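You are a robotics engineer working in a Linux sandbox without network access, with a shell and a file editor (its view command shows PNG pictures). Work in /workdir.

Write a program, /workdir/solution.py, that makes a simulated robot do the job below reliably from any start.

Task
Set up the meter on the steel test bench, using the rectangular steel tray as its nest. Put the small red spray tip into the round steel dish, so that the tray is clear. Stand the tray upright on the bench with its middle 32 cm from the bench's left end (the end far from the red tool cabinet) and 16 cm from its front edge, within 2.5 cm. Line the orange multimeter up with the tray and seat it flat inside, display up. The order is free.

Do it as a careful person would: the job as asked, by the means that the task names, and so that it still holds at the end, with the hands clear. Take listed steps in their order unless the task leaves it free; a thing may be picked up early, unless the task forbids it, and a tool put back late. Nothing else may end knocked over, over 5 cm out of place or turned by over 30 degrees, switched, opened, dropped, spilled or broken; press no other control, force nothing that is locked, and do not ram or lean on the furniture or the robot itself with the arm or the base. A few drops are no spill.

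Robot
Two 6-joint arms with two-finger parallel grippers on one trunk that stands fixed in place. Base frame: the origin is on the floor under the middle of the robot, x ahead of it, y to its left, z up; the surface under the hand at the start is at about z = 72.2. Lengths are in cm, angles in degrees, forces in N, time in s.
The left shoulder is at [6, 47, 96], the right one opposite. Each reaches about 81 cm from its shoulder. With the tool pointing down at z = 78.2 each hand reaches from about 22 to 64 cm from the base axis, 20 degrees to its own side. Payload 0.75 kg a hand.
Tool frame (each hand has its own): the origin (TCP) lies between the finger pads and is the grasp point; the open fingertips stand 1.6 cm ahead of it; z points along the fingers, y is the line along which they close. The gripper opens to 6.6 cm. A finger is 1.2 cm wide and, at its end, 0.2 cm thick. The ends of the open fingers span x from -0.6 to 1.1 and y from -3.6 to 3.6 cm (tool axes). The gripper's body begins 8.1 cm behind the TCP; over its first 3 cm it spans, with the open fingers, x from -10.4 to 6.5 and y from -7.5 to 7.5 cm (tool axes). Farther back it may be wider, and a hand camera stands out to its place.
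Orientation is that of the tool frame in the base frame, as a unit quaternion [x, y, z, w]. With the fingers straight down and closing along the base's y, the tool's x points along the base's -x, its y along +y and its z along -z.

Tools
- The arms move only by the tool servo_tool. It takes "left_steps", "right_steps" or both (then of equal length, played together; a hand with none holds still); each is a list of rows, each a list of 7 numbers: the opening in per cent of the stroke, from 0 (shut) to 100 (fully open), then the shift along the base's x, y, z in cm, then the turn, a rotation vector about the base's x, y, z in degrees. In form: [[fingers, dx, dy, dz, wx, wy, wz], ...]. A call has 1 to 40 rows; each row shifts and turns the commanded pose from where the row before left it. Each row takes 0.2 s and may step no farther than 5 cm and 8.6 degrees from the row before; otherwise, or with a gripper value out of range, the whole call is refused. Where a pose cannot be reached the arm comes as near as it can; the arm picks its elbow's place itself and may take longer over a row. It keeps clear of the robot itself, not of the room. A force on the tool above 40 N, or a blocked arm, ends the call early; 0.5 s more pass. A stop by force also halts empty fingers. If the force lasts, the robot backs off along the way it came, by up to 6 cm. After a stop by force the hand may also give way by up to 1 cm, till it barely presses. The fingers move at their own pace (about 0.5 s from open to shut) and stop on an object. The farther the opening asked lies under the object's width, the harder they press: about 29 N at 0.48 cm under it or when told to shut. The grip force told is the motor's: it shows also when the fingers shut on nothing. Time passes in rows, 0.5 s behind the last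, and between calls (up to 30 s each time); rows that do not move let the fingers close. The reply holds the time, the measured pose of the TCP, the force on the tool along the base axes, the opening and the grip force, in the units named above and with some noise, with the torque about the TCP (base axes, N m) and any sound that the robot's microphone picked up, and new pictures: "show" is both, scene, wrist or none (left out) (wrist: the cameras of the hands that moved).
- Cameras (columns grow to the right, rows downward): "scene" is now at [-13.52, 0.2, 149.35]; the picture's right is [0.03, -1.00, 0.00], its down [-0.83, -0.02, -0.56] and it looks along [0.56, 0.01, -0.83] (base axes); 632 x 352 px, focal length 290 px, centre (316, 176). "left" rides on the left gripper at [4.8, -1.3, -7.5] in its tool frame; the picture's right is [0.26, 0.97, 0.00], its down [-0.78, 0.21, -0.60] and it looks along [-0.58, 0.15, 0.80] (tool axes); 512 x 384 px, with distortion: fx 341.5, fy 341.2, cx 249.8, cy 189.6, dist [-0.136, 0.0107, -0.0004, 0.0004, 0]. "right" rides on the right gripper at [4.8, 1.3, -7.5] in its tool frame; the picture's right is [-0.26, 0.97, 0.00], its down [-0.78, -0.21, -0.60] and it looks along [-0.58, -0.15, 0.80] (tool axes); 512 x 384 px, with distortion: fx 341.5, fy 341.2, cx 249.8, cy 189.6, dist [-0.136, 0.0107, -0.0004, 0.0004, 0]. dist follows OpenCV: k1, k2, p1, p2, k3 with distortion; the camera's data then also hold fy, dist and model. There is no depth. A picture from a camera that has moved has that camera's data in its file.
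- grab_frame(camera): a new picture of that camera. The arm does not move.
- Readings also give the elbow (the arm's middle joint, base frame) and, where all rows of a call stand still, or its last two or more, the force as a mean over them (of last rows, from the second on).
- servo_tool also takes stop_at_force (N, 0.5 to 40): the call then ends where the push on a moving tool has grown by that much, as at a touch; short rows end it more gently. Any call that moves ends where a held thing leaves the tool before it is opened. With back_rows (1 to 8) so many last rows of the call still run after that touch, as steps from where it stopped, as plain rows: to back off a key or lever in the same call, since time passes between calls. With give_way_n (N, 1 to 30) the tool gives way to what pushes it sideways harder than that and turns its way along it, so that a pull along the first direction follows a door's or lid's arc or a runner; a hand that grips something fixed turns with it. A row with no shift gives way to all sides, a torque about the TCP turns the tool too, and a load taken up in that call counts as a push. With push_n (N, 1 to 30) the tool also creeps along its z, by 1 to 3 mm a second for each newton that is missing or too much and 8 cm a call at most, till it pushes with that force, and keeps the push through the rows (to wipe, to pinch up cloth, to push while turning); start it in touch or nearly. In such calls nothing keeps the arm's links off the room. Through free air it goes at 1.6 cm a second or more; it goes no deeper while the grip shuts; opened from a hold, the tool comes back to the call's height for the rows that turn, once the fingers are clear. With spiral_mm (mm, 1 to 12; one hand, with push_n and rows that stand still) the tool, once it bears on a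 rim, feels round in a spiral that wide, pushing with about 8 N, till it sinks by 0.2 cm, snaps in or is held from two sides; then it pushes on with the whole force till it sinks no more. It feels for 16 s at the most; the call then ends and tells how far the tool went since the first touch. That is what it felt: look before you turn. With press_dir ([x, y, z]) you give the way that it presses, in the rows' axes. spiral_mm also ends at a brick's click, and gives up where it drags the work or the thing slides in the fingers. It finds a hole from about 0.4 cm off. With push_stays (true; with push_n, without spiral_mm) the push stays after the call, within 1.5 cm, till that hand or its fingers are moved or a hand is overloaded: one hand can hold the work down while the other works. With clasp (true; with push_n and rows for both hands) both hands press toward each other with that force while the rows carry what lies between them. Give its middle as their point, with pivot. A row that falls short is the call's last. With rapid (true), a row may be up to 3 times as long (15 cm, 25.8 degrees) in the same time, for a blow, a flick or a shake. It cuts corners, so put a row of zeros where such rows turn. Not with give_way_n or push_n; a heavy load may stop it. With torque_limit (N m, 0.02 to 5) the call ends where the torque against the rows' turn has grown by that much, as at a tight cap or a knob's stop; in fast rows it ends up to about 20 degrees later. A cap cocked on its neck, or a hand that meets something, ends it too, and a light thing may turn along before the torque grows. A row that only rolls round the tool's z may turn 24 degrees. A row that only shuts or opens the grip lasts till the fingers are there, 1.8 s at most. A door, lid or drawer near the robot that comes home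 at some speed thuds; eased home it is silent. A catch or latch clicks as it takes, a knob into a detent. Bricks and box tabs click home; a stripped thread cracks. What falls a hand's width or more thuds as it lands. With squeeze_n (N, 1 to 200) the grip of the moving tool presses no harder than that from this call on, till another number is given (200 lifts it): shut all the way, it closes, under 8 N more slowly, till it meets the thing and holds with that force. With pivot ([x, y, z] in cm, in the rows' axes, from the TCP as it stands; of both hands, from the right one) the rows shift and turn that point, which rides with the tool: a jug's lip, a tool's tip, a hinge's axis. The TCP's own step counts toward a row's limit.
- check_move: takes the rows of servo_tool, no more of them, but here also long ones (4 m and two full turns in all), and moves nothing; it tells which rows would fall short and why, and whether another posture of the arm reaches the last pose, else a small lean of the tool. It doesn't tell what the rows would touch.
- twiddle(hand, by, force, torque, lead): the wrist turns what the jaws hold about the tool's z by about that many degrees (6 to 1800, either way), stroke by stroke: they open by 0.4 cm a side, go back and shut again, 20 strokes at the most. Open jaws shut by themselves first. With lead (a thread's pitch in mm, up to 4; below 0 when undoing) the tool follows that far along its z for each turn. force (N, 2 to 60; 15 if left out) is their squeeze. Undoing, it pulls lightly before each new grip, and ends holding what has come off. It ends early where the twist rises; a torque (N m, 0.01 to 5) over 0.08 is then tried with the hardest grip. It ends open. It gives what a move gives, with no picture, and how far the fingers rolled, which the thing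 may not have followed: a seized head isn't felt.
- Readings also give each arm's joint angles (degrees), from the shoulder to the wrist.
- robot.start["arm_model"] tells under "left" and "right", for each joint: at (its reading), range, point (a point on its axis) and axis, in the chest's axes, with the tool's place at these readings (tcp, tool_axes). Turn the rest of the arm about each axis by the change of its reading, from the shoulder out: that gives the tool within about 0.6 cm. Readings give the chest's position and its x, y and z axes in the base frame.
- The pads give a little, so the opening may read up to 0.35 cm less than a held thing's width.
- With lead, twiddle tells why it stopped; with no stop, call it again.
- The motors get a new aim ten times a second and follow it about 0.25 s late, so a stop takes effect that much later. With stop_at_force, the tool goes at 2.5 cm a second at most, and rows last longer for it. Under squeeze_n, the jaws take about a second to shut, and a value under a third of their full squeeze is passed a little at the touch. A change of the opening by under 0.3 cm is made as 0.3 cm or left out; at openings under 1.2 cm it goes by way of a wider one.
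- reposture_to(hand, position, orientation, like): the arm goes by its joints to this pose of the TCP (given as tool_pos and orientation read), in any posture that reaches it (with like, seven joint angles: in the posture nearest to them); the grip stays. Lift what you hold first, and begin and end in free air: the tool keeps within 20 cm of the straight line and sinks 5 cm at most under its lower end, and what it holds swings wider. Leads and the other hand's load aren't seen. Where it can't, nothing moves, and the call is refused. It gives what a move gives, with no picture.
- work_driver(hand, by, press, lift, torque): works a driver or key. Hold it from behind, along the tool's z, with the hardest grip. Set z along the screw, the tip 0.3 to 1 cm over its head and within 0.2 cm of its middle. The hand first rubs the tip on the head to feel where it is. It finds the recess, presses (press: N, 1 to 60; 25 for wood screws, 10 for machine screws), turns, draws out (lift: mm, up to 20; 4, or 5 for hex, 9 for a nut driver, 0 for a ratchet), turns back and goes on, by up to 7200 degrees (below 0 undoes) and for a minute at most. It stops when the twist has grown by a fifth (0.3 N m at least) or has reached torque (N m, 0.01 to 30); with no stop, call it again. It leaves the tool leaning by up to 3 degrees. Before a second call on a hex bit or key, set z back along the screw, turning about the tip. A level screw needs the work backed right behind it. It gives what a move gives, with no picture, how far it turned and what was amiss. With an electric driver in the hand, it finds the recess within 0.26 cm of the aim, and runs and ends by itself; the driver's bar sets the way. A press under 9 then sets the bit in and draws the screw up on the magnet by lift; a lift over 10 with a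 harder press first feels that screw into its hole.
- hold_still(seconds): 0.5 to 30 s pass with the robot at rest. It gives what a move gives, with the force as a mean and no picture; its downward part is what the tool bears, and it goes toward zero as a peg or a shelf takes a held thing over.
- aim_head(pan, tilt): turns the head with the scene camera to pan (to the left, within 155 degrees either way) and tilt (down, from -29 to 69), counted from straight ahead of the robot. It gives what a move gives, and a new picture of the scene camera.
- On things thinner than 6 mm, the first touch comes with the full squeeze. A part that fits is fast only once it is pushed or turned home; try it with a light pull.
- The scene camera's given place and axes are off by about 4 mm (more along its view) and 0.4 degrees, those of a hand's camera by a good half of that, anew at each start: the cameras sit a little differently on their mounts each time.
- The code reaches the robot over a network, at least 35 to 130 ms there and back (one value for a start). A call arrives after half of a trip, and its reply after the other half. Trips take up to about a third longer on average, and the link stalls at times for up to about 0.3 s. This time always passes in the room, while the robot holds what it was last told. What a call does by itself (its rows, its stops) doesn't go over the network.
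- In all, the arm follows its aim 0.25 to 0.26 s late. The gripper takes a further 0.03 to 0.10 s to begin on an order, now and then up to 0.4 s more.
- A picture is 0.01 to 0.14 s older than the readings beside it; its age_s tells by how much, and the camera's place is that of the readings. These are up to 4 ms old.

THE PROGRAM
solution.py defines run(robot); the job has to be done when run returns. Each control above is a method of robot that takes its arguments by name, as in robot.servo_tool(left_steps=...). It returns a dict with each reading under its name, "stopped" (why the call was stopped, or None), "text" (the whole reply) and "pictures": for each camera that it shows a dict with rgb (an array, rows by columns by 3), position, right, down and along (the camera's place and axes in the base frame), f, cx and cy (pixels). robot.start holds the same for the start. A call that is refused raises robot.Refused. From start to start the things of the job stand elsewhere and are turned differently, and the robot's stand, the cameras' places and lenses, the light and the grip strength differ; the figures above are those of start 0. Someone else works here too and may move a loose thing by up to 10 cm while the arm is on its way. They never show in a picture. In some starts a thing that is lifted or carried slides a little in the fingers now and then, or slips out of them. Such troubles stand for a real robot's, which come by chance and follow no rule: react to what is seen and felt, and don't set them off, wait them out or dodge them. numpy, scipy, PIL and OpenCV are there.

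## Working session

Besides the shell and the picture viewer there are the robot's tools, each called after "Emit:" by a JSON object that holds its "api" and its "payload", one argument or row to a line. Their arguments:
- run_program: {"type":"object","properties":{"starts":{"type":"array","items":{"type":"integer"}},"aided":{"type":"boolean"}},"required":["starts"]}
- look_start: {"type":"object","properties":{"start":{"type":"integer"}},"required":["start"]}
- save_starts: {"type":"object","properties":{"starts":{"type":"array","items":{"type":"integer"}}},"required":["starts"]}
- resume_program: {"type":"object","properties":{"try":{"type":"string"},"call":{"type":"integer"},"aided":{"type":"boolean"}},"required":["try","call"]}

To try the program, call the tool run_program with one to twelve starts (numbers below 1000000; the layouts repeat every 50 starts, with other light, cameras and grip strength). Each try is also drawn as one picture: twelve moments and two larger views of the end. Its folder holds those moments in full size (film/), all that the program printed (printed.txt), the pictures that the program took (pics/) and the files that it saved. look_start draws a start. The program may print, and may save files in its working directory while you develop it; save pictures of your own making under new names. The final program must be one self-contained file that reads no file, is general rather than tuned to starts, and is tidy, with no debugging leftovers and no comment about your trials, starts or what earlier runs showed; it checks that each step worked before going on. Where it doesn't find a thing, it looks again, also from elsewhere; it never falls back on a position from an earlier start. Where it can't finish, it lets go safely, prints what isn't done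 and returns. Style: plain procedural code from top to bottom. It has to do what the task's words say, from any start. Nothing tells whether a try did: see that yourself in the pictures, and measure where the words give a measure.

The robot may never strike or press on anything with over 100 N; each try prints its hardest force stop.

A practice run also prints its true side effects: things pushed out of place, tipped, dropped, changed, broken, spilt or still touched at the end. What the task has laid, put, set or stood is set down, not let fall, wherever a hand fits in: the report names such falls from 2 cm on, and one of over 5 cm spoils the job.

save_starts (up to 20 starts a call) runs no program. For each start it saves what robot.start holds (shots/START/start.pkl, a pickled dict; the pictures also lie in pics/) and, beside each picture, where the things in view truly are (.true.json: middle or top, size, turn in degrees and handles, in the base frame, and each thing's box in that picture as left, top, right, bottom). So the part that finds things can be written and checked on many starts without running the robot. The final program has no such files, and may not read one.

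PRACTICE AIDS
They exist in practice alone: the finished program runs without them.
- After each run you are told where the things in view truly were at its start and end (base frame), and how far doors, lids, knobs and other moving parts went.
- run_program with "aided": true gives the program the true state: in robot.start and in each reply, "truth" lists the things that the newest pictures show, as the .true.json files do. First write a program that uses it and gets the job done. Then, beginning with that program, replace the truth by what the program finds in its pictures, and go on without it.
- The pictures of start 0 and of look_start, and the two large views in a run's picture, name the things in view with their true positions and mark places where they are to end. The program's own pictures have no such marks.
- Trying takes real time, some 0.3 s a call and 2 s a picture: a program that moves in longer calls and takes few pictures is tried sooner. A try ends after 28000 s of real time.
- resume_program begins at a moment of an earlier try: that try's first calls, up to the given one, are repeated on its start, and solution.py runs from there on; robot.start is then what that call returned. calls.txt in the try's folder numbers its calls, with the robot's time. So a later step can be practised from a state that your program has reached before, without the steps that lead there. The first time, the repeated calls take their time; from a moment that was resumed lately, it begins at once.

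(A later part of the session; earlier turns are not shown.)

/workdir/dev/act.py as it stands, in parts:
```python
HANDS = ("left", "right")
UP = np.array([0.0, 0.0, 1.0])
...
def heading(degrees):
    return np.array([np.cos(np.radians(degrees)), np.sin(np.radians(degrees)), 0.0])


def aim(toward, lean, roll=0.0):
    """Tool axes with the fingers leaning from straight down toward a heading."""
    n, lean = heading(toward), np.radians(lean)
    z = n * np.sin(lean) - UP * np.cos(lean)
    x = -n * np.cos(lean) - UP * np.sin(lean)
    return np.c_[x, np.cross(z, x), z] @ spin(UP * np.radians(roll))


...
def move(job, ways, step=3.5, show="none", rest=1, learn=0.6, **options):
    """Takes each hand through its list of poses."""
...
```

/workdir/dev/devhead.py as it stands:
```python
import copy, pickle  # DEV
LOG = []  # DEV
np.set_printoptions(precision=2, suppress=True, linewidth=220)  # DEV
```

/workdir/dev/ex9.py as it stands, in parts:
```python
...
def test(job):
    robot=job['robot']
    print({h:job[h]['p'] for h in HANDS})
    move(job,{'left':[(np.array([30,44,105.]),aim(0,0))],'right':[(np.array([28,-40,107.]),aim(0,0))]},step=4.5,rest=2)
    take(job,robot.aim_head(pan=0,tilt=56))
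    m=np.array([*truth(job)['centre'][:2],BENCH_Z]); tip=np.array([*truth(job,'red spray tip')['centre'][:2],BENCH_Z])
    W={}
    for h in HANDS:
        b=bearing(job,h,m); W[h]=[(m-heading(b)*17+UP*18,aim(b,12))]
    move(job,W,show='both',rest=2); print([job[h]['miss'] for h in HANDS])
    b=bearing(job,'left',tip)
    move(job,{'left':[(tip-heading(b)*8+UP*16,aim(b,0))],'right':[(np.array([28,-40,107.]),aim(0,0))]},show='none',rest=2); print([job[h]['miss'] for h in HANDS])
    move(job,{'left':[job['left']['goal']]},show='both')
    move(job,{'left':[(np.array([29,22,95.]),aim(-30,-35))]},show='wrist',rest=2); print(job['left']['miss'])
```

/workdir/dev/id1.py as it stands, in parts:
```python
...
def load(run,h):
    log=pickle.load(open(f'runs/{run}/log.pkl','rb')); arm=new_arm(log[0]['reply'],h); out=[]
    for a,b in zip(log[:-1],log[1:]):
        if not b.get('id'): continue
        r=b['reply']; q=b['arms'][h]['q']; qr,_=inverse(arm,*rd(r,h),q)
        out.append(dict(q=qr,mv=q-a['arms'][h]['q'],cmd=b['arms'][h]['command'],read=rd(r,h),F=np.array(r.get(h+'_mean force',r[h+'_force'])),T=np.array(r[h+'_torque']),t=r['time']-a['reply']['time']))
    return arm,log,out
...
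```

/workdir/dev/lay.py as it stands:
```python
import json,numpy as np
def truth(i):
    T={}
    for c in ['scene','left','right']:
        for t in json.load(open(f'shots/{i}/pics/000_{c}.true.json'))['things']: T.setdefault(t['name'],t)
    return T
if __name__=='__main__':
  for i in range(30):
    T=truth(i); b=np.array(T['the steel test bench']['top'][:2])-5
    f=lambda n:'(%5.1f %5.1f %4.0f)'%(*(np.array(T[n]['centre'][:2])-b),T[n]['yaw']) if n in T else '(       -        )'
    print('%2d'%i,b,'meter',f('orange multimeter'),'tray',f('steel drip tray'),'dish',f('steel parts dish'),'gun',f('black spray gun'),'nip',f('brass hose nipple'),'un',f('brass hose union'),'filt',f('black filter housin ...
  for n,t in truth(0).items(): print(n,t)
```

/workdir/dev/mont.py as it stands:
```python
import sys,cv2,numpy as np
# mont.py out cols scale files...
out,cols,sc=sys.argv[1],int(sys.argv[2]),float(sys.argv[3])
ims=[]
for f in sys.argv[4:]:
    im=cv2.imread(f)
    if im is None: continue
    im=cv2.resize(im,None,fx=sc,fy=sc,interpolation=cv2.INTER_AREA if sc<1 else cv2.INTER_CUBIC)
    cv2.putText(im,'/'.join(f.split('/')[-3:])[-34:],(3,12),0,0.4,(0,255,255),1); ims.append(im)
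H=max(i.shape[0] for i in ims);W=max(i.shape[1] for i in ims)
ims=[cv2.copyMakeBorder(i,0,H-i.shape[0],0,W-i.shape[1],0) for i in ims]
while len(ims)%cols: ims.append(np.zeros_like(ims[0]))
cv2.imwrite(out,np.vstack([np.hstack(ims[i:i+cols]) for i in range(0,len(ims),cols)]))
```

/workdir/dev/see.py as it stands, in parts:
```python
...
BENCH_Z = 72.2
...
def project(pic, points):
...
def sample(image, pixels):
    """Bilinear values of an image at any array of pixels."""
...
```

View /workdir/viz/a.png

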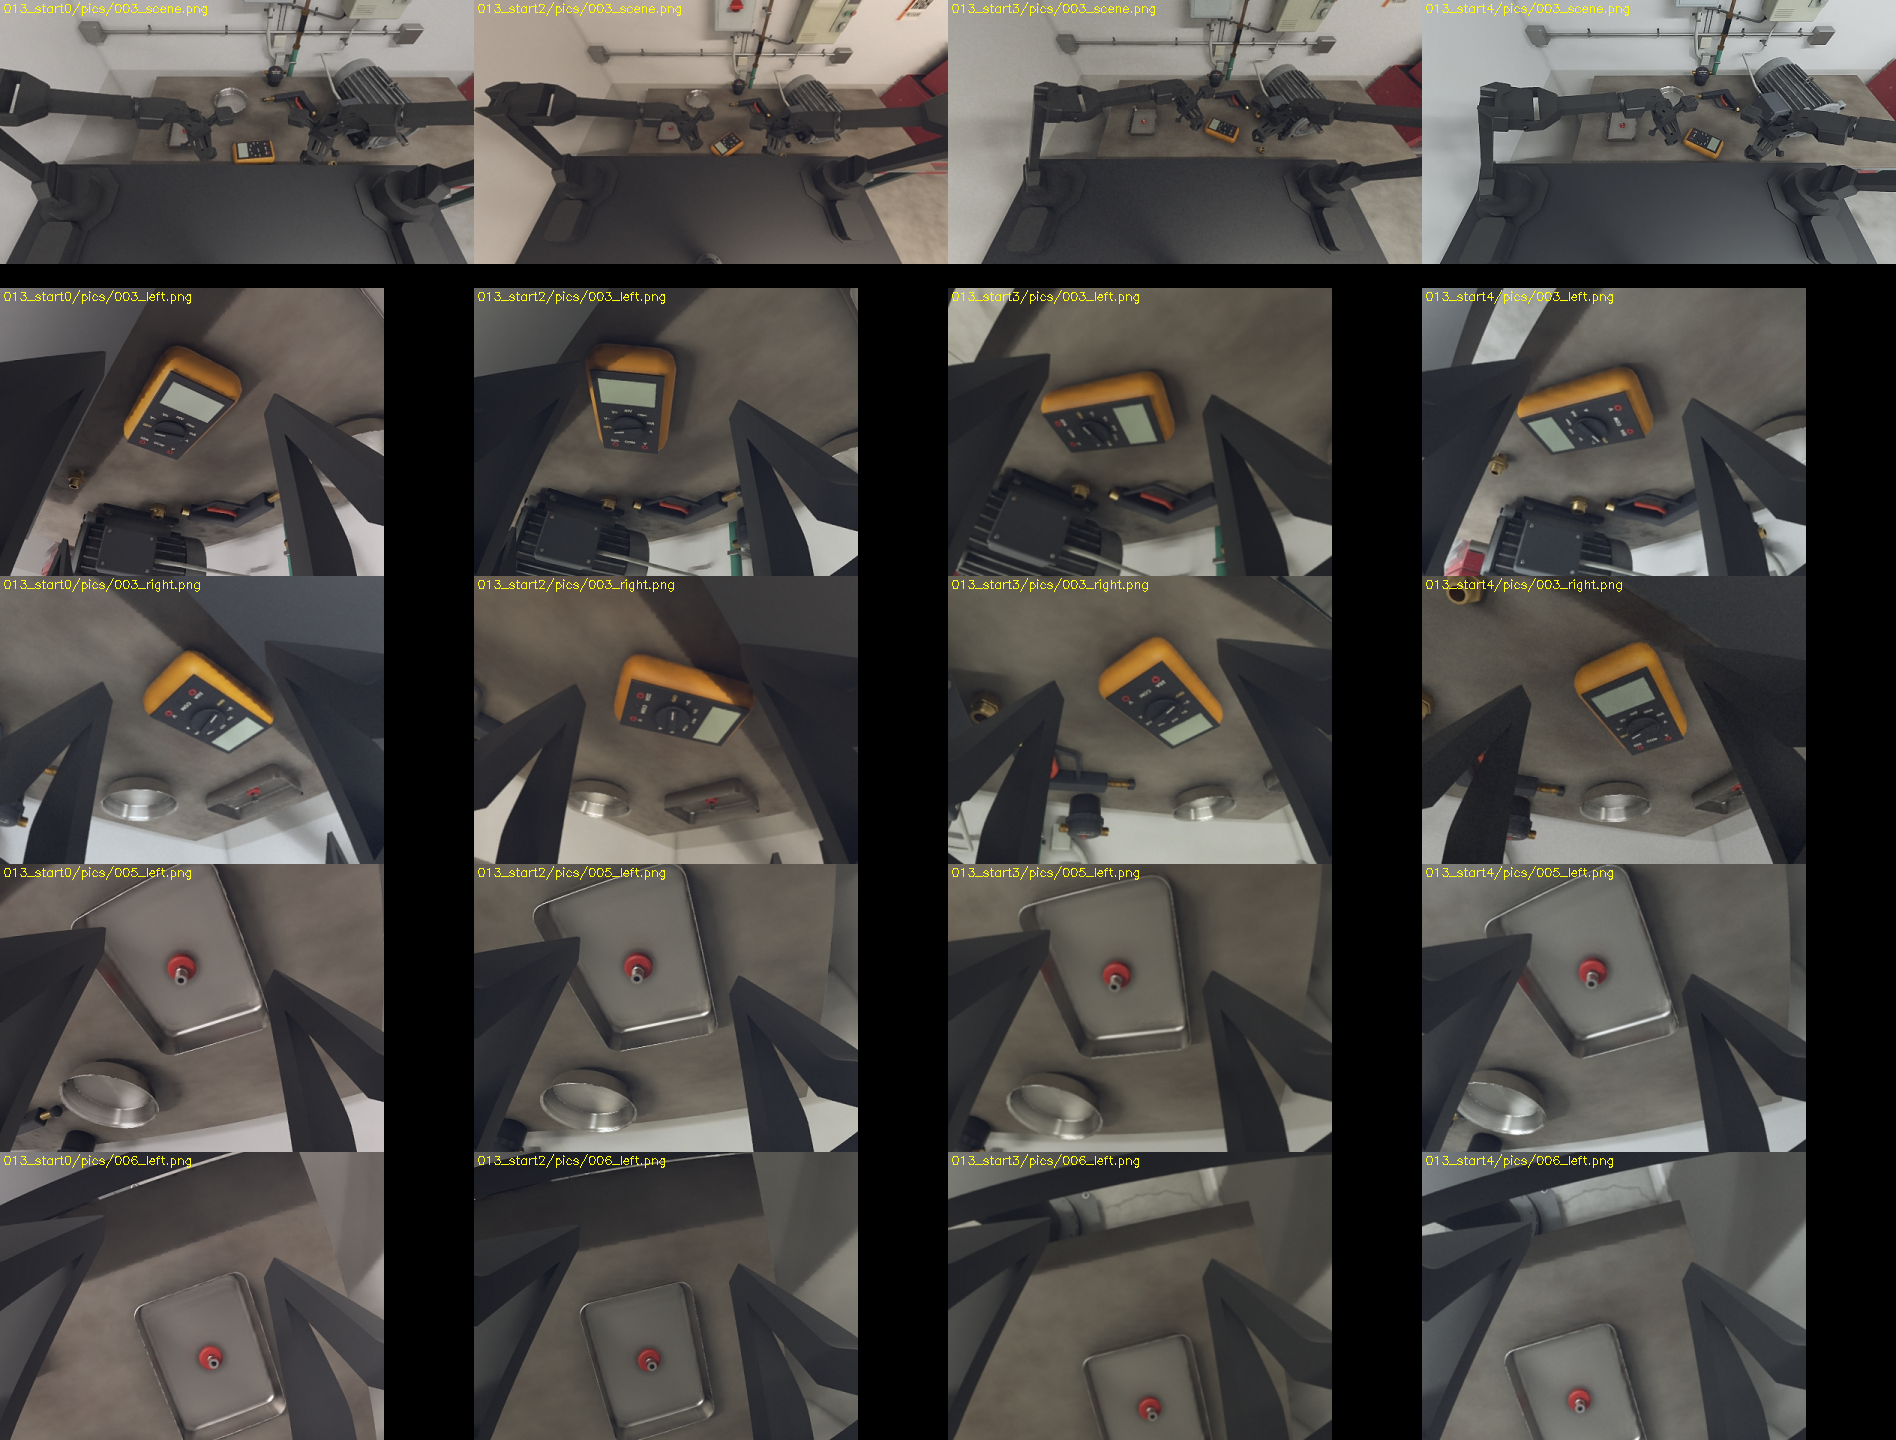

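```bash
cd /workdir; ls runs/012_start25/pics/*.png | xargs -n1 basename | tr '\n' ' '; python3 dev/mont.py viz/a.png 3 1.0 runs/012_start25/pics/01[3-6]_left.png runs/012_start25/pics/01[3-6]_right.png runs/012_start25/pics/01[5-8]_scene.png  runs/012_start25/pics/024_scene.png
```

```text
000_left.png 000_right.png 000_scene.png 001_scene.png 002_left.png 002_right.png 003_left.png 003_right.png 005_left.png 005_right.png 005_scene.png 006_left.png 006_right.png 006_scene.png 007_scene.png 008_scene.png 009_scene.png 010_scene.png 011_scene.png 012_scene.png 013_left.png 013_right.png 014_left.png 014_right.png 015_left.png 015_right.png 015_scene.png 016_left.png 016_right.png 016_scene.png 017_scene.png 018_scene.png 019_scene.png 020_scene.png 021_scene.png 022_scene.png 023_scene.png 024_scene.png 025_scene.png 026_scene.png 027_scene.png 028_scene.png 029_scene.png 030_scene.png 031_scene.png 032_scene.png 033_left.png 033_right.png 034_left.png 034_right.png 036_left.png 036_right.png 036_scene.png 037_left.png 037_right.png 037_scene.png 038_scene.png 039_scene.png 040_scene.png 041_scene.png 042_scene.png 043_scene.png 044_scene.png 045_scene.png 046_scene.png 047_scene.png 048_scene.png 049_scene.png 050_scene.png 051_scene.png 052_scene.png 053_scene.png 
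```

View /workdir/viz/a.png

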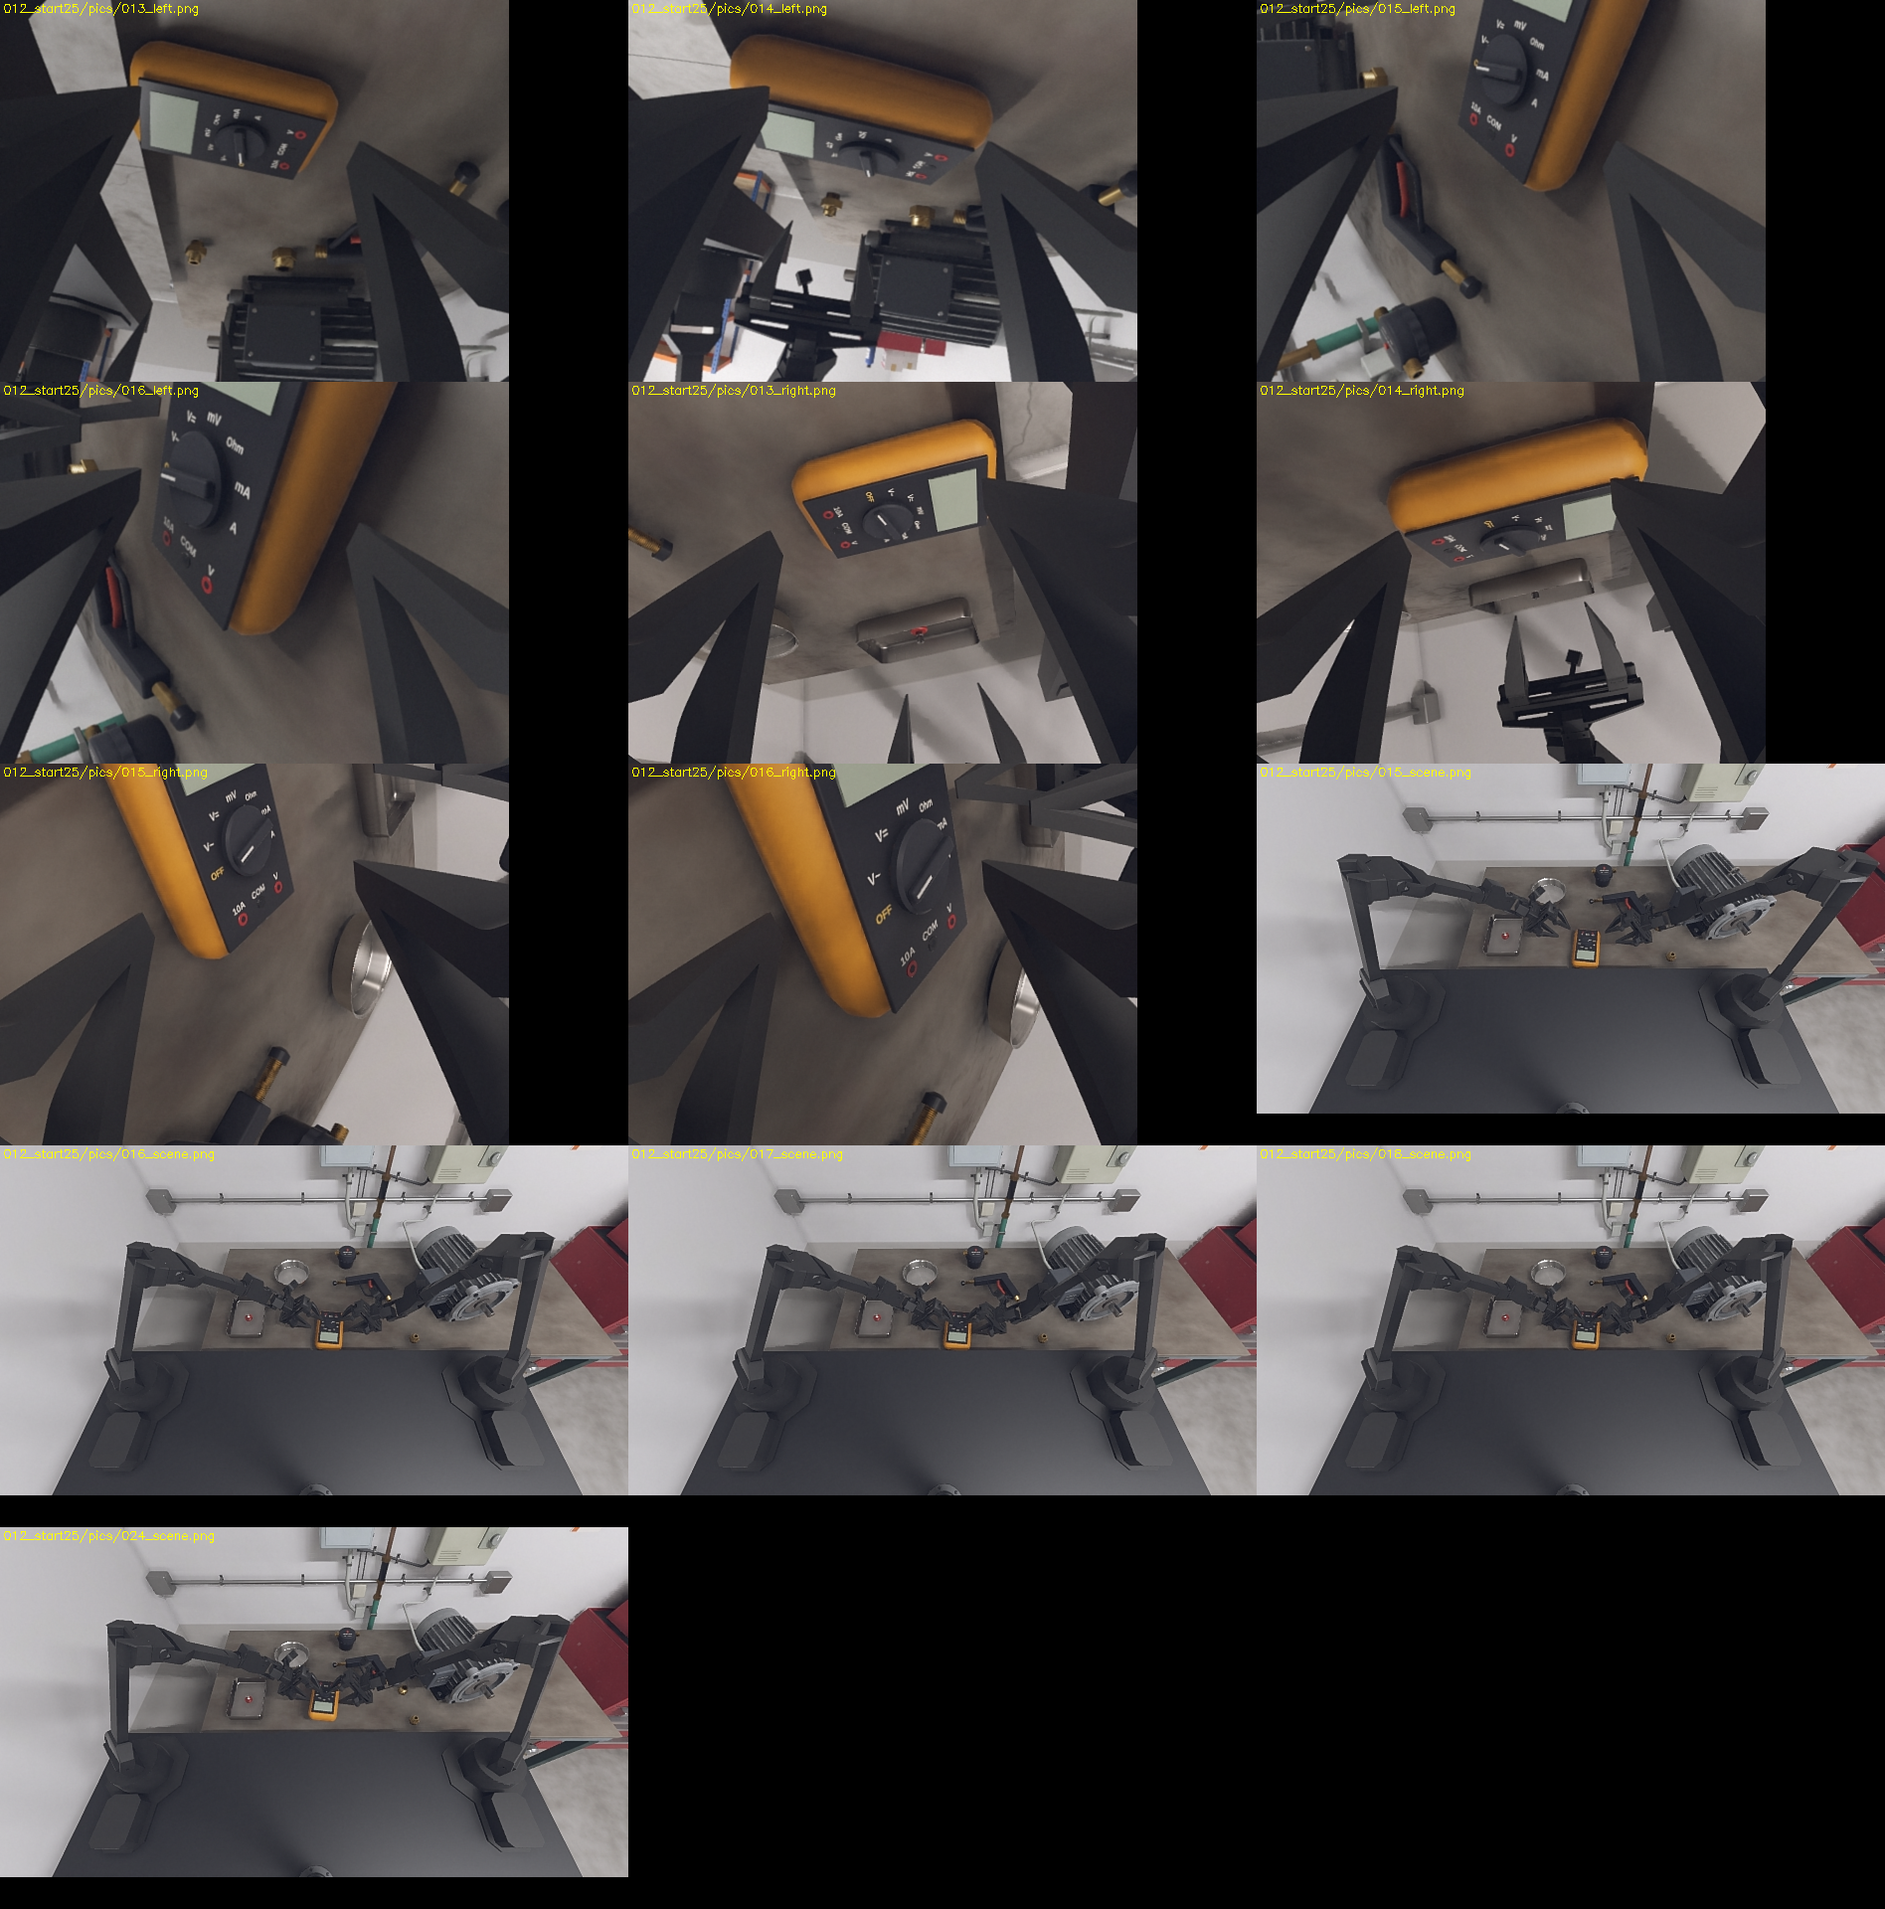

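```bash
cd /workdir; python3 - <<'EOF'
s=open('dev/ex9.py').read()
s=s[:s.index("    move(job,{'left':[(np.array([29,22,95.])")]
s=s.replace("print({h:job[h]['p'] for h in HANDS})","pass").replace("; print([job[h]['miss'] for h in HANDS])","")
s+='''    move(job,{'left':[(np.array([37,25,92.]),aim(-100,0)),(np.array([37,25,90.]),aim(-172,8))]},show='wrist',rest=2); print(job['left']['miss'])
    move(job,{'left':[(np.array([37,25,92.]),aim(-100,0)),(tip-heading(-35)*12+UP*8,aim(-35,30))]},show='wrist',rest=2)
'''
open('dev/ex9.py','w').write(s)
EOF
cat dev/see.py dev/devhead.py dev/act.py dev/ex9.py > solution.py
```

```text
(no output)
```

Emit:
{"api": "run_program", "payload": {
  "starts": [1,6,7,9,13,17,19,20,22,26],
  "aided": true
}}

```text
start 1: the program ran to its end; ended at 22 s after 7 calls; force stops 0; side effects: none; picture: runs/014_start1/film.png
truly, at the start (base frame, cm): red spray tip middle [47.0, 20.5, 74.0], turned -90.0 degrees; parts dish top [67.1, 14.0, 73.6], turned -113.0 degrees; steel drip tray middle [47.0, 20.5, 73.9], turned -90.0 degrees; the steel test bench top [52.0, 10.0, 72.2], turned -90.0 degrees; orange multimeter middle [38.0, -13.0, 75.0], turned 77.0 degrees; drip tray top [47.0, 20.5, 72.6], turned -90.0 degrees; steel parts dish middle [67.1, 14.0, 74.3], turned -113.0 degrees; brass hose nipple middle [37.0, -41.2, 73.9], turned -50.0 degrees; black spray gun middle [60.3, -25.2, 73.8], turned -80.0 degrees; brass hose union middle [51.0, -40.9, 73.7], turned -110.0 degrees
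truly, at the end (base frame, cm): red spray tip middle [47.0, 20.5, 74.0], turned -90.0 degrees; parts dish top [67.1, 14.0, 73.6], turned -113.0 degrees; steel drip tray middle [47.0, 20.5, 73.9], turned -90.0 degrees; the steel test bench top [52.0, 10.0, 72.2], turned -90.0 degrees; orange multimeter middle [38.0, -13.0, 75.0], turned 77.0 degrees; drip tray top [47.0, 20.5, 72.6], turned -90.0 degrees; steel parts dish middle [67.1, 14.0, 74.3], turned -113.0 degrees; brass hose nipple middle [37.0, -41.2, 73.9], turned -50.0 degrees; motor shaft middle [42.8, -64.4, 83.5], turned to 0.0 degrees (shut 0.0, open 360.0); brass hose union middle [51.0, -40.9, 73.7], turned -110.0 degrees
truly, parts that move: motor shaft turns from 0 (shut) to 360 (open) degrees: 0 at the start, 0 to 0 on the way, 0 at the end
[-0.04  0.01 -0.08]

start 6: the program ran to its end; ended at 22 s after 7 calls; force stops 0; side effects: none; picture: runs/014_start6/film.png
truly, at the start (base frame, cm): red spray tip middle [40.6, 17.0, 74.0], turned -90.0 degrees; parts dish top [60.6, 2.0, 73.6], turned -90.0 degrees; steel drip tray middle [40.6, 17.0, 73.9], turned -90.0 degrees; the steel test bench top [37.0, 10.0, 72.2], turned -90.0 degrees; orange multimeter middle [31.6, -20.8, 75.0], turned -36.0 degrees; drip tray top [40.6, 17.0, 72.6], turned -90.0 degrees; drive isolator middle [68.6, -16.1, 120.9], turned to 0.0 degrees (shut 0.0, open 90.0); steel parts dish middle [60.6, 2.0, 74.3], turned -90.0 degrees
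truly, at the end (base frame, cm): red spray tip middle [40.6, 17.0, 74.0], turned -90.0 degrees; parts dish top [60.6, 2.0, 73.6], turned -90.0 degrees; steel drip tray middle [40.6, 17.0, 73.9], turned -90.0 degrees; the steel test bench top [37.0, 10.0, 72.2], turned -90.0 degrees; orange multimeter middle [31.6, -20.8, 75.0], turned -36.0 degrees; drip tray top [40.6, 17.0, 72.6], turned -90.0 degrees; motor shaft middle [27.8, -64.4, 83.5], turned to 0.0 degrees (shut 0.0, open 360.0); brass hose nipple middle [22.0, -41.2, 73.9], turned -50.0 degrees; steel parts dish middle [60.6, 2.0, 74.3], turned -90.0 degrees; brass hose union middle [44.6, -44.4, 73.7], turned -110.0 degrees
truly, parts that move: drive isolator turns from 0 (shut) to 90 (open) degrees: 0 at the start, 0 to 0 on the way, 0 at the end; motor shaft turns from 0 (shut) to 360 (open) degrees: 0 at the start, 0 to 0 on the way, 0 at the end
[ 0.    0.01 -0.01]

start 7: the program ran to its end; ended at 23 s after 7 calls; force stops 0; side effects: none; picture: runs/014_start7/film.png
truly, at the start (base frame, cm): red spray tip middle [44.8, 27.0, 74.0], turned -90.0 degrees; parts dish top [64.8, 12.0, 73.6], turned -90.0 degrees; steel drip tray middle [44.8, 27.0, 73.9], turned -90.0 degrees; the steel test bench top [42.0, 20.0, 72.2], turned -90.0 degrees; orange multimeter middle [30.4, -3.6, 75.0], turned 16.0 degrees; drip tray top [44.8, 27.0, 72.6], turned -90.0 degrees; brass hose nipple middle [27.0, -31.2, 73.9], turned -50.0 degrees; steel parts dish middle [64.8, 12.0, 74.3], turned -90.0 degrees; brass hose union middle [48.8, -34.4, 73.7], turned -110.0 degrees; black spray gun middle [58.1, -18.7, 73.8], turned -80.0 degrees
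truly, at the end (base frame, cm): red spray tip middle [44.8, 27.0, 74.0], turned -90.0 degrees; parts dish top [64.8, 12.0, 73.6], turned -90.0 degrees; steel drip tray middle [44.8, 27.0, 73.9], turned -90.0 degrees; the steel test bench top [42.0, 20.0, 72.2], turned -90.0 degrees; orange multimeter middle [30.4, -3.6, 75.0], turned 16.0 degrees; drip tray top [44.8, 27.0, 72.6], turned -90.0 degrees; motor shaft middle [32.8, -54.4, 83.5], turned to 0.0 degrees (shut 0.0, open 360.0); brass hose nipple middle [27.0, -31.2, 73.9], turned -50.0 degrees; steel parts dish middle [64.8, 12.0, 74.3], turned -90.0 degrees; brass hose union middle [48.8, -34.4, 73.7], turned -110.0 degrees
truly, parts that move: motor shaft turns from 0 (shut) to 360 (open) degrees: 0 at the start, 0 to 0 on the way, 0 at the end
[-0.01 -0.12 -0.05]

start 9: the program ran to its end; ended at 22 s after 7 calls; force stops 0; side effects: none; picture: runs/014_start9/film.png
truly, at the start (base frame, cm): red spray tip middle [42.0, 20.7, 74.0], turned -90.0 degrees; parts dish top [62.6, 14.0, 73.6], turned 160.0 degrees; steel drip tray middle [42.0, 20.7, 73.9], turned -90.0 degrees; the steel test bench top [47.0, 10.0, 72.2], turned -90.0 degrees; orange multimeter middle [33.7, -18.1, 75.0], turned -53.0 degrees; drip tray top [42.0, 20.7, 72.6], turned -90.0 degrees; steel parts dish middle [62.6, 14.0, 74.3], turned 160.0 degrees; black spray gun middle [55.3, -25.0, 73.8], turned -80.0 degrees; brass hose nipple middle [32.0, -41.2, 73.9], turned -50.0 degrees; brass hose union middle [46.0, -40.6, 73.7], turned -110.0 degrees
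truly, at the end (base frame, cm): red spray tip middle [42.0, 20.7, 74.0], turned -90.0 degrees; parts dish top [62.6, 14.0, 73.6], turned 160.0 degrees; steel drip tray middle [42.0, 20.7, 73.9], turned -90.0 degrees; the steel test bench top [47.0, 10.0, 72.2], turned -90.0 degrees; orange multimeter middle [33.7, -18.1, 75.0], turned -53.0 degrees; drip tray top [42.0, 20.7, 72.6], turned -90.0 degrees; brass hose nipple middle [32.0, -41.2, 73.9], turned -50.0 degrees; steel parts dish middle [62.6, 14.0, 74.3], turned 160.0 degrees; motor shaft middle [37.8, -64.4, 83.5], turned to 0.0 degrees (shut 0.0, open 360.0); brass hose union middle [46.0, -40.6, 73.7], turned -110.0 degrees
truly, parts that move: motor shaft turns from 0 (shut) to 360 (open) degrees: 0 at the start, 0 to 0 on the way, 0 at the end
[-0.15  0.13 -0.14]

start 13: the program ran to its end; ended at 22 s after 7 calls; force stops 0; side effects: none; picture: runs/014_start13/film.png
truly, at the start (base frame, cm): red spray tip middle [40.2, 22.0, 74.0], turned -90.0 degrees; parts dish top [56.3, 4.3, 73.6], turned 105.0 degrees; steel drip tray middle [40.2, 22.0, 73.9], turned -90.0 degrees; the steel test bench top [42.0, 15.0, 72.2], turned -90.0 degrees; orange multimeter middle [31.0, -12.3, 75.0], turned 78.0 degrees; drip tray top [40.2, 22.0, 72.6], turned -90.0 degrees; steel parts dish middle [56.3, 4.3, 74.3], turned 105.0 degrees; brass hose nipple middle [27.0, -36.2, 73.9], turned -50.0 degrees; black spray gun middle [53.5, -23.7, 73.8], turned -80.0 degrees; brass hose union middle [44.2, -39.4, 73.7], turned -110.0 degrees; black filter housing middle [70.2, -18.3, 76.6], turned -90.0 degrees
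truly, at the end (base frame, cm): red spray tip middle [40.2, 22.0, 74.0], turned -90.0 degrees; parts dish top [56.3, 4.3, 73.6], turned 105.0 degrees; steel drip tray middle [40.2, 22.0, 73.9], turned -90.0 degrees; the steel test bench top [42.0, 15.0, 72.2], turned -90.0 degrees; orange multimeter middle [31.0, -12.3, 75.0], turned 78.0 degrees; drip tray top [40.2, 22.0, 72.6], turned -90.0 degrees; motor shaft middle [32.8, -59.4, 83.5], turned to 0.0 degrees (shut 0.0, open 360.0); brass hose nipple middle [27.0, -36.2, 73.9], turned -50.0 degrees; steel parts dish middle [56.3, 4.3, 74.3], turned 105.0 degrees; brass hose union middle [44.2, -39.4, 73.7], turned -110.0 degrees
truly, parts that move: motor shaft turns from 0 (shut) to 360 (open) degrees: 0 at the start, 0 to 0 on the way, 0 at the end
[-0.12 -0.09  0.02]

start 17: the program ran to its end; ended at 22 s after 7 calls; force stops 0; side effects: none; picture: runs/014_start17/film.png
truly, at the start (base frame, cm): red spray tip middle [32.0, 21.5, 74.0], turned -90.0 degrees; parts dish top [52.0, 11.5, 73.6], turned 2.0 degrees; steel drip tray middle [32.0, 21.5, 73.9], turned -90.0 degrees; the steel test bench top [37.0, 10.0, 72.2], turned -90.0 degrees; orange multimeter middle [28.2, -13.2, 75.0], turned -176.0 degrees; drip tray top [32.0, 21.5, 72.6], turned -90.0 degrees; steel parts dish middle [52.0, 11.5, 74.3], turned 2.0 degrees
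truly, at the end (base frame, cm): red spray tip middle [32.0, 21.5, 74.0], turned -90.0 degrees; parts dish top [52.0, 11.5, 73.6], turned 2.0 degrees; steel drip tray middle [32.0, 21.5, 73.9], turned -90.0 degrees; the steel test bench top [37.0, 10.0, 72.2], turned -90.0 degrees; orange multimeter middle [28.2, -13.2, 75.0], turned -176.0 degrees; drip tray top [32.0, 21.5, 72.6], turned -90.0 degrees; steel parts dish middle [52.0, 11.5, 74.3], turned 2.0 degrees; brass hose nipple middle [22.0, -41.2, 73.9], turned -50.0 degrees; motor shaft middle [27.8, -64.4, 83.5], turned to 0.0 degrees (shut 0.0, open 360.0); brass hose union middle [36.0, -39.9, 73.7], turned -110.0 degrees; black spray gun middle [45.3, -24.2, 73.8], turned -80.0 degrees
truly, parts that move: motor shaft turns from 0 (shut) to 360 (open) degrees: 0 at the start, 0 to 0 on the way, 0 at the end
[-0.09 -0.12  0.29]

start 19: the program ran to its end; ended at 22 s after 7 calls; force stops 0; side effects: none; picture: runs/014_start19/film.png
truly, at the start (base frame, cm): red spray tip middle [37.0, 20.9, 74.0], turned -90.0 degrees; parts dish top [57.5, 0.8, 73.6], turned 61.0 degrees; steel drip tray middle [37.0, 20.9, 73.9], turned -90.0 degrees; the steel test bench top [42.0, 10.0, 72.2], turned -90.0 degrees; orange multimeter middle [32.7, -17.3, 75.0], turned -164.0 degrees; drip tray top [37.0, 20.9, 72.6], turned -90.0 degrees; steel parts dish middle [57.5, 0.8, 74.3], turned 61.0 degrees; black spray gun middle [50.3, -24.8, 73.8], turned -80.0 degrees; black filter housing middle [67.0, -19.5, 76.6], turned -90.0 degrees; brass hose union middle [41.0, -40.5, 73.7], turned -110.0 degrees; brass hose nipple middle [27.0, -41.2, 73.9], turned -50.0 degrees
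truly, at the end (base frame, cm): red spray tip middle [37.0, 20.9, 74.0], turned -90.0 degrees; parts dish top [57.5, 0.8, 73.6], turned 61.0 degrees; steel drip tray middle [37.0, 20.9, 73.9], turned -90.0 degrees; the steel test bench top [42.0, 10.0, 72.2], turned -90.0 degrees; orange multimeter middle [32.7, -17.3, 75.0], turned -164.0 degrees; drip tray top [37.0, 20.9, 72.6], turned -90.0 degrees; brass hose nipple middle [27.0, -41.2, 73.9], turned -50.0 degrees; motor shaft middle [32.8, -64.4, 83.5], turned to 0.0 degrees (shut 0.0, open 360.0); brass hose union middle [41.0, -40.5, 73.7], turned -110.0 degrees; steel parts dish middle [57.5, 0.8, 74.3], turned 61.0 degrees; black spray gun middle [50.3, -24.8, 73.8], turned -80.0 degrees
truly, parts that move: motor shaft turns from 0 (shut) to 360 (open) degrees: 0 at the start, 0 to 0 on the way, 0 at the end
[ 0.05  0.1  -0.07]

start 20: the program ran to its end; ended at 21 s after 7 calls; force stops 0; side effects: none; picture: runs/014_start20/film.png
truly, at the start (base frame, cm): red spray tip middle [37.0, 20.0, 74.0], turned -90.0 degrees; parts dish top [56.1, -2.6, 73.6], turned -13.0 degrees; steel drip tray middle [37.0, 20.0, 73.9], turned -90.0 degrees; the steel test bench top [42.0, 10.0, 72.2], turned -90.0 degrees; orange multimeter middle [30.7, -9.9, 75.0], turned -88.0 degrees; drip tray top [37.0, 20.0, 72.6], turned -90.0 degrees; steel parts dish middle [56.1, -2.6, 74.3], turned -13.0 degrees
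truly, at the end (base frame, cm): red spray tip middle [37.0, 20.0, 74.0], turned -90.0 degrees; parts dish top [56.1, -2.6, 73.6], turned -13.0 degrees; steel drip tray middle [37.0, 20.0, 73.9], turned -90.0 degrees; the steel test bench top [42.0, 10.0, 72.2], turned -90.0 degrees; orange multimeter middle [30.7, -9.9, 75.0], turned -88.0 degrees; drip tray top [37.0, 20.0, 72.6], turned -90.0 degrees; brass hose nipple middle [27.0, -41.2, 73.9], turned -50.0 degrees; motor shaft middle [32.8, -64.4, 83.5], turned to 0.0 degrees (shut 0.0, open 360.0); brass hose union middle [41.0, -41.3, 73.7], turned -110.0 degrees; steel parts dish middle [56.1, -2.6, 74.3], turned -13.0 degrees; black spray gun middle [50.3, -25.6, 73.8], turned -80.0 degrees
truly, parts that move: motor shaft turns from 0 (shut) to 360 (open) degrees: 0 at the start, 0 to 0 on the way, 0 at the end
[-0.11  0.12  0.11]

start 22: the program ran to its end; ended at 23 s after 7 calls; force stops 0; side effects: none; picture: runs/014_start22/film.png
truly, at the start (base frame, cm): red spray tip middle [42.7, 27.0, 74.0], turned -90.0 degrees; parts dish top [62.7, 12.0, 73.6], turned -90.0 degrees; steel drip tray middle [42.7, 27.0, 73.9], turned -90.0 degrees; the steel test bench top [42.0, 20.0, 72.2], turned -90.0 degrees; orange multimeter middle [31.6, -9.9, 75.0], turned -133.0 degrees; drip tray top [42.7, 27.0, 72.6], turned -90.0 degrees; steel parts dish middle [62.7, 12.0, 74.3], turned -90.0 degrees; brass hose nipple middle [27.0, -31.2, 73.9], turned -50.0 degrees; black spray gun middle [56.0, -18.7, 73.8], turned -80.0 degrees; brass hose union middle [46.7, -34.4, 73.7], turned -110.0 degrees; black filter housing middle [72.7, -13.3, 76.6], turned -90.0 degrees
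truly, at the end (base frame, cm): red spray tip middle [42.7, 27.0, 74.0], turned -90.0 degrees; parts dish top [62.7, 12.0, 73.6], turned -90.0 degrees; steel drip tray middle [42.7, 27.0, 73.9], turned -90.0 degrees; the steel test bench top [42.0, 20.0, 72.2], turned -90.0 degrees; orange multimeter middle [31.6, -9.9, 75.0], turned -133.0 degrees; drip tray top [42.7, 27.0, 72.6], turned -90.0 degrees; motor shaft middle [32.8, -54.4, 83.5], turned to 0.0 degrees (shut 0.0, open 360.0); brass hose nipple middle [27.0, -31.2, 73.9], turned -50.0 degrees; steel parts dish middle [62.7, 12.0, 74.3], turned -90.0 degrees; brass hose union middle [46.7, -34.4, 73.7], turned -110.0 degrees
truly, parts that move: motor shaft turns from 0 (shut) to 360 (open) degrees: 0 at the start, 0 to 0 on the way, 0 at the end
[-0.01  0.01  0.  ]

start 26: the program ran to its end; ended at 23 s after 7 calls; force stops 0; side effects: none; picture: runs/014_start26/film.png
truly, at the start (base frame, cm): red spray tip middle [37.0, 13.3, 74.0], turned -90.0 degrees; parts dish top [57.0, -8.5, 73.6], turned -156.0 degrees; steel drip tray middle [37.0, 13.3, 73.9], turned -90.0 degrees; the steel test bench top [42.0, 10.0, 72.2], turned -90.0 degrees; orange multimeter middle [33.2, -18.1, 75.0], turned 3.0 degrees; drip tray top [37.0, 13.3, 72.6], turned -90.0 degrees; steel parts dish middle [57.0, -8.5, 74.3], turned -156.0 degrees; brass hose nipple middle [27.0, -41.2, 73.9], turned -50.0 degrees; black spray gun middle [50.3, -32.4, 73.8], turned -80.0 degrees
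truly, at the end (base frame, cm): red spray tip middle [37.0, 13.3, 74.0], turned -90.0 degrees; parts dish top [57.0, -8.5, 73.6], turned -156.0 degrees; steel drip tray middle [37.0, 13.3, 73.9], turned -90.0 degrees; the steel test bench top [42.0, 10.0, 72.2], turned -90.0 degrees; orange multimeter middle [33.2, -18.1, 75.0], turned 3.0 degrees; drip tray top [37.0, 13.3, 72.6], turned -90.0 degrees; brass hose nipple middle [27.0, -41.2, 73.9], turned -50.0 degrees; motor shaft middle [32.8, -64.4, 83.5], turned to 0.0 degrees (shut 0.0, open 360.0); brass hose union middle [41.0, -48.1, 73.7], turned -110.0 degrees; steel parts dish middle [57.0, -8.5, 74.3], turned -156.0 degrees; black spray gun middle [50.3, -32.4, 73.8], turned -80.0 degrees
truly, parts that move: motor shaft turns from 0 (shut) to 360 (open) degrees: 0 at the start, 0 to 0 on the way, 0 at the end
[-0.06  0.01  0.09]
```

```bash
cd /workdir; python3 dev/mont.py viz/a.png 4 0.8 runs/014_start*/pics/006_left.png runs/014_start{1,6}/pics/007_left.png
```

```text
[ WARN:0@0.095] global loadsave.cpp:275 findDecoder imread_('runs/014_start1/pics/007_left.png'): can't open/read file: check file path/integrity
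[ WARN:0@0.095] global loadsave.cpp:275 findDecoder imread_('runs/014_start6/pics/007_left.png'): can't open/read file: check file path/integrity
```

View /workdir/viz/a.png

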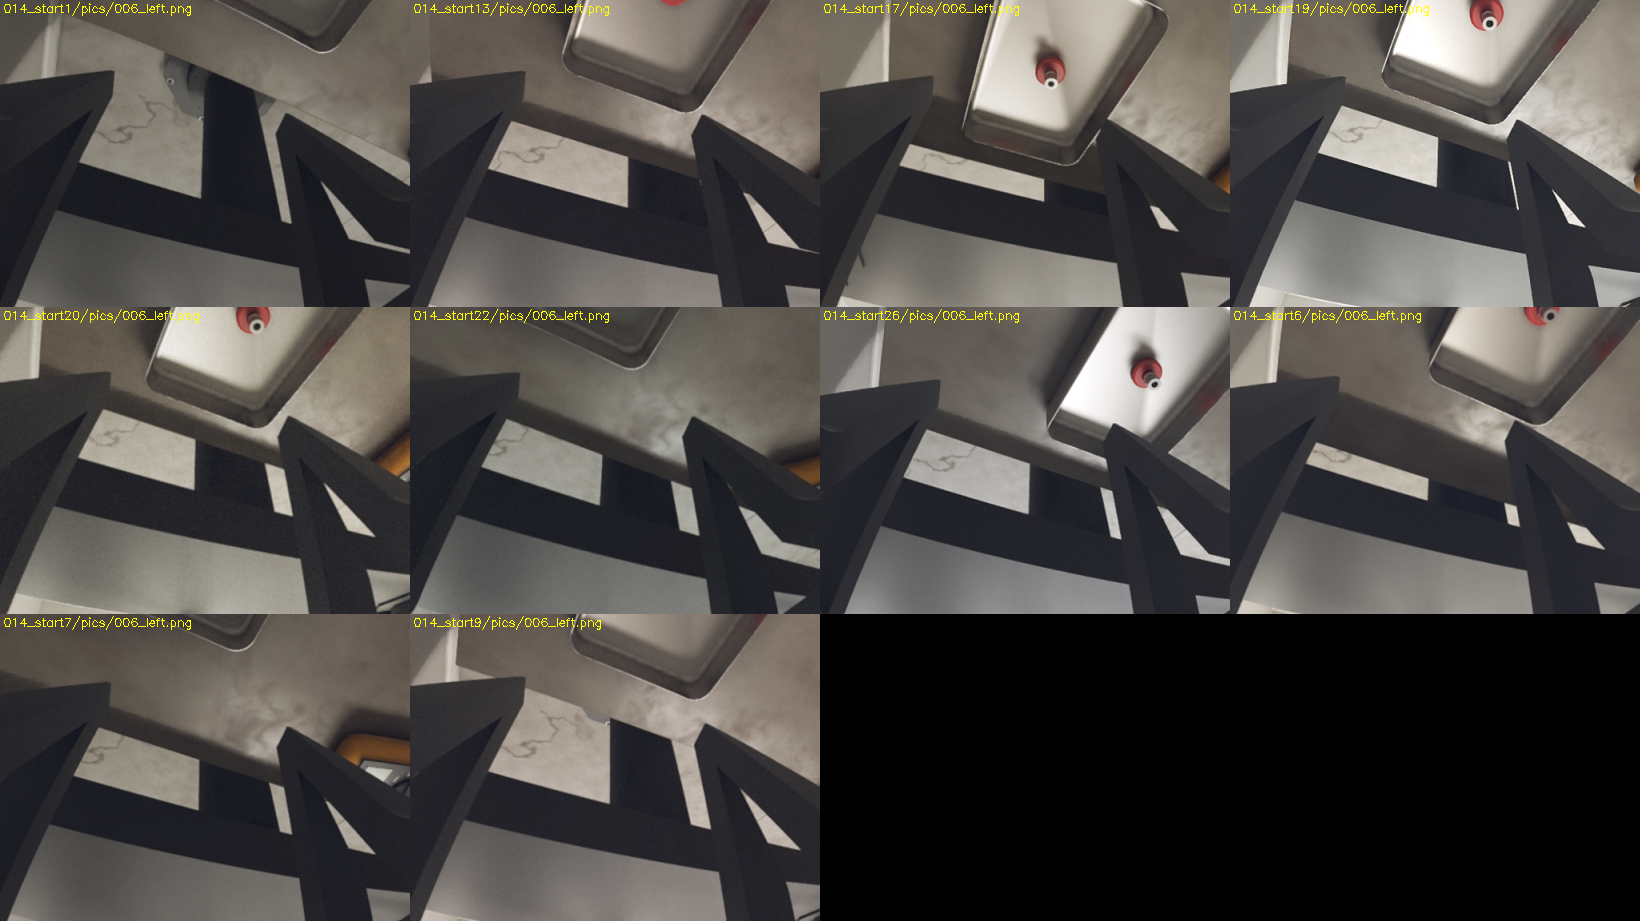

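```bash
cd /workdir; cat > dev/data.py <<'EOF'
import sys,glob,pickle,re,time; sys.path.insert(0,'dev')
import numpy as np, cv2
from lay import truth as lay_truth
np.set_printoptions(precision=2,suppress=True,linewidth=220)
def logs(pat='01[34]_*'):
    for d in sorted(glob.glob('runs/'+pat),key=lambda s:int(s.split('start')[1])):
        yield int(d.split('start')[1]),pickle.load(open(d+'/log.pkl','rb'))
def things(log):
    T={}
    for e in log:
        for t in e['reply'].get('truth',[]): T.setdefault(t['name'],t)
    return T
def sheet(ims,f,cols=5,sc=1):
    ims=[cv2.resize(np.clip(i,0,255).astype(np.uint8),None,fx=sc,fy=sc,interpolation=cv2.INTER_AREA if sc<1 else cv2.INTER_CUBIC) for i in ims]
    ims=[np.dstack([i]*3) if i.ndim==2 else i for i in ims]
    H=max(i.shape[0] for i in ims);W=max(i.shape[1] for i in ims)
    ims=[cv2.copyMakeBorder(i,0,H-i.shape[0]+2,0,W-i.shape[1]+2,0) for i in ims]
    while len(ims)%cols: ims.append(np.zeros_like(ims[0]))
    cv2.imwrite(f,np.vstack([np.hstack(ims[i:i+cols]) for i in range(0,len(ims),cols)])[...,::-1])
EOF
cat > dev/v1.py <<'EOF'
from data import *
from see import *
ims=[]
for s,log in logs():
    pic=log[2]['reply']['pictures']['scene']; T=things(log)
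    b=np.array(T['the steel test bench']['top'][:2])-5
    X,Y=np.meshgrid(b[0]+np.arange(52,-20,-.25),b[1]+np.arange(45,-70,-.25),indexing='ij')
    im=sample(pic['rgb'],project(pic,np.dstack([X,Y,X*0+BENCH_Z])))
    ims.append(im*1.5)
sheet(ims,'viz/a.png',4)
EOF
python3 dev/v1.py
```

```text
(no output)
```

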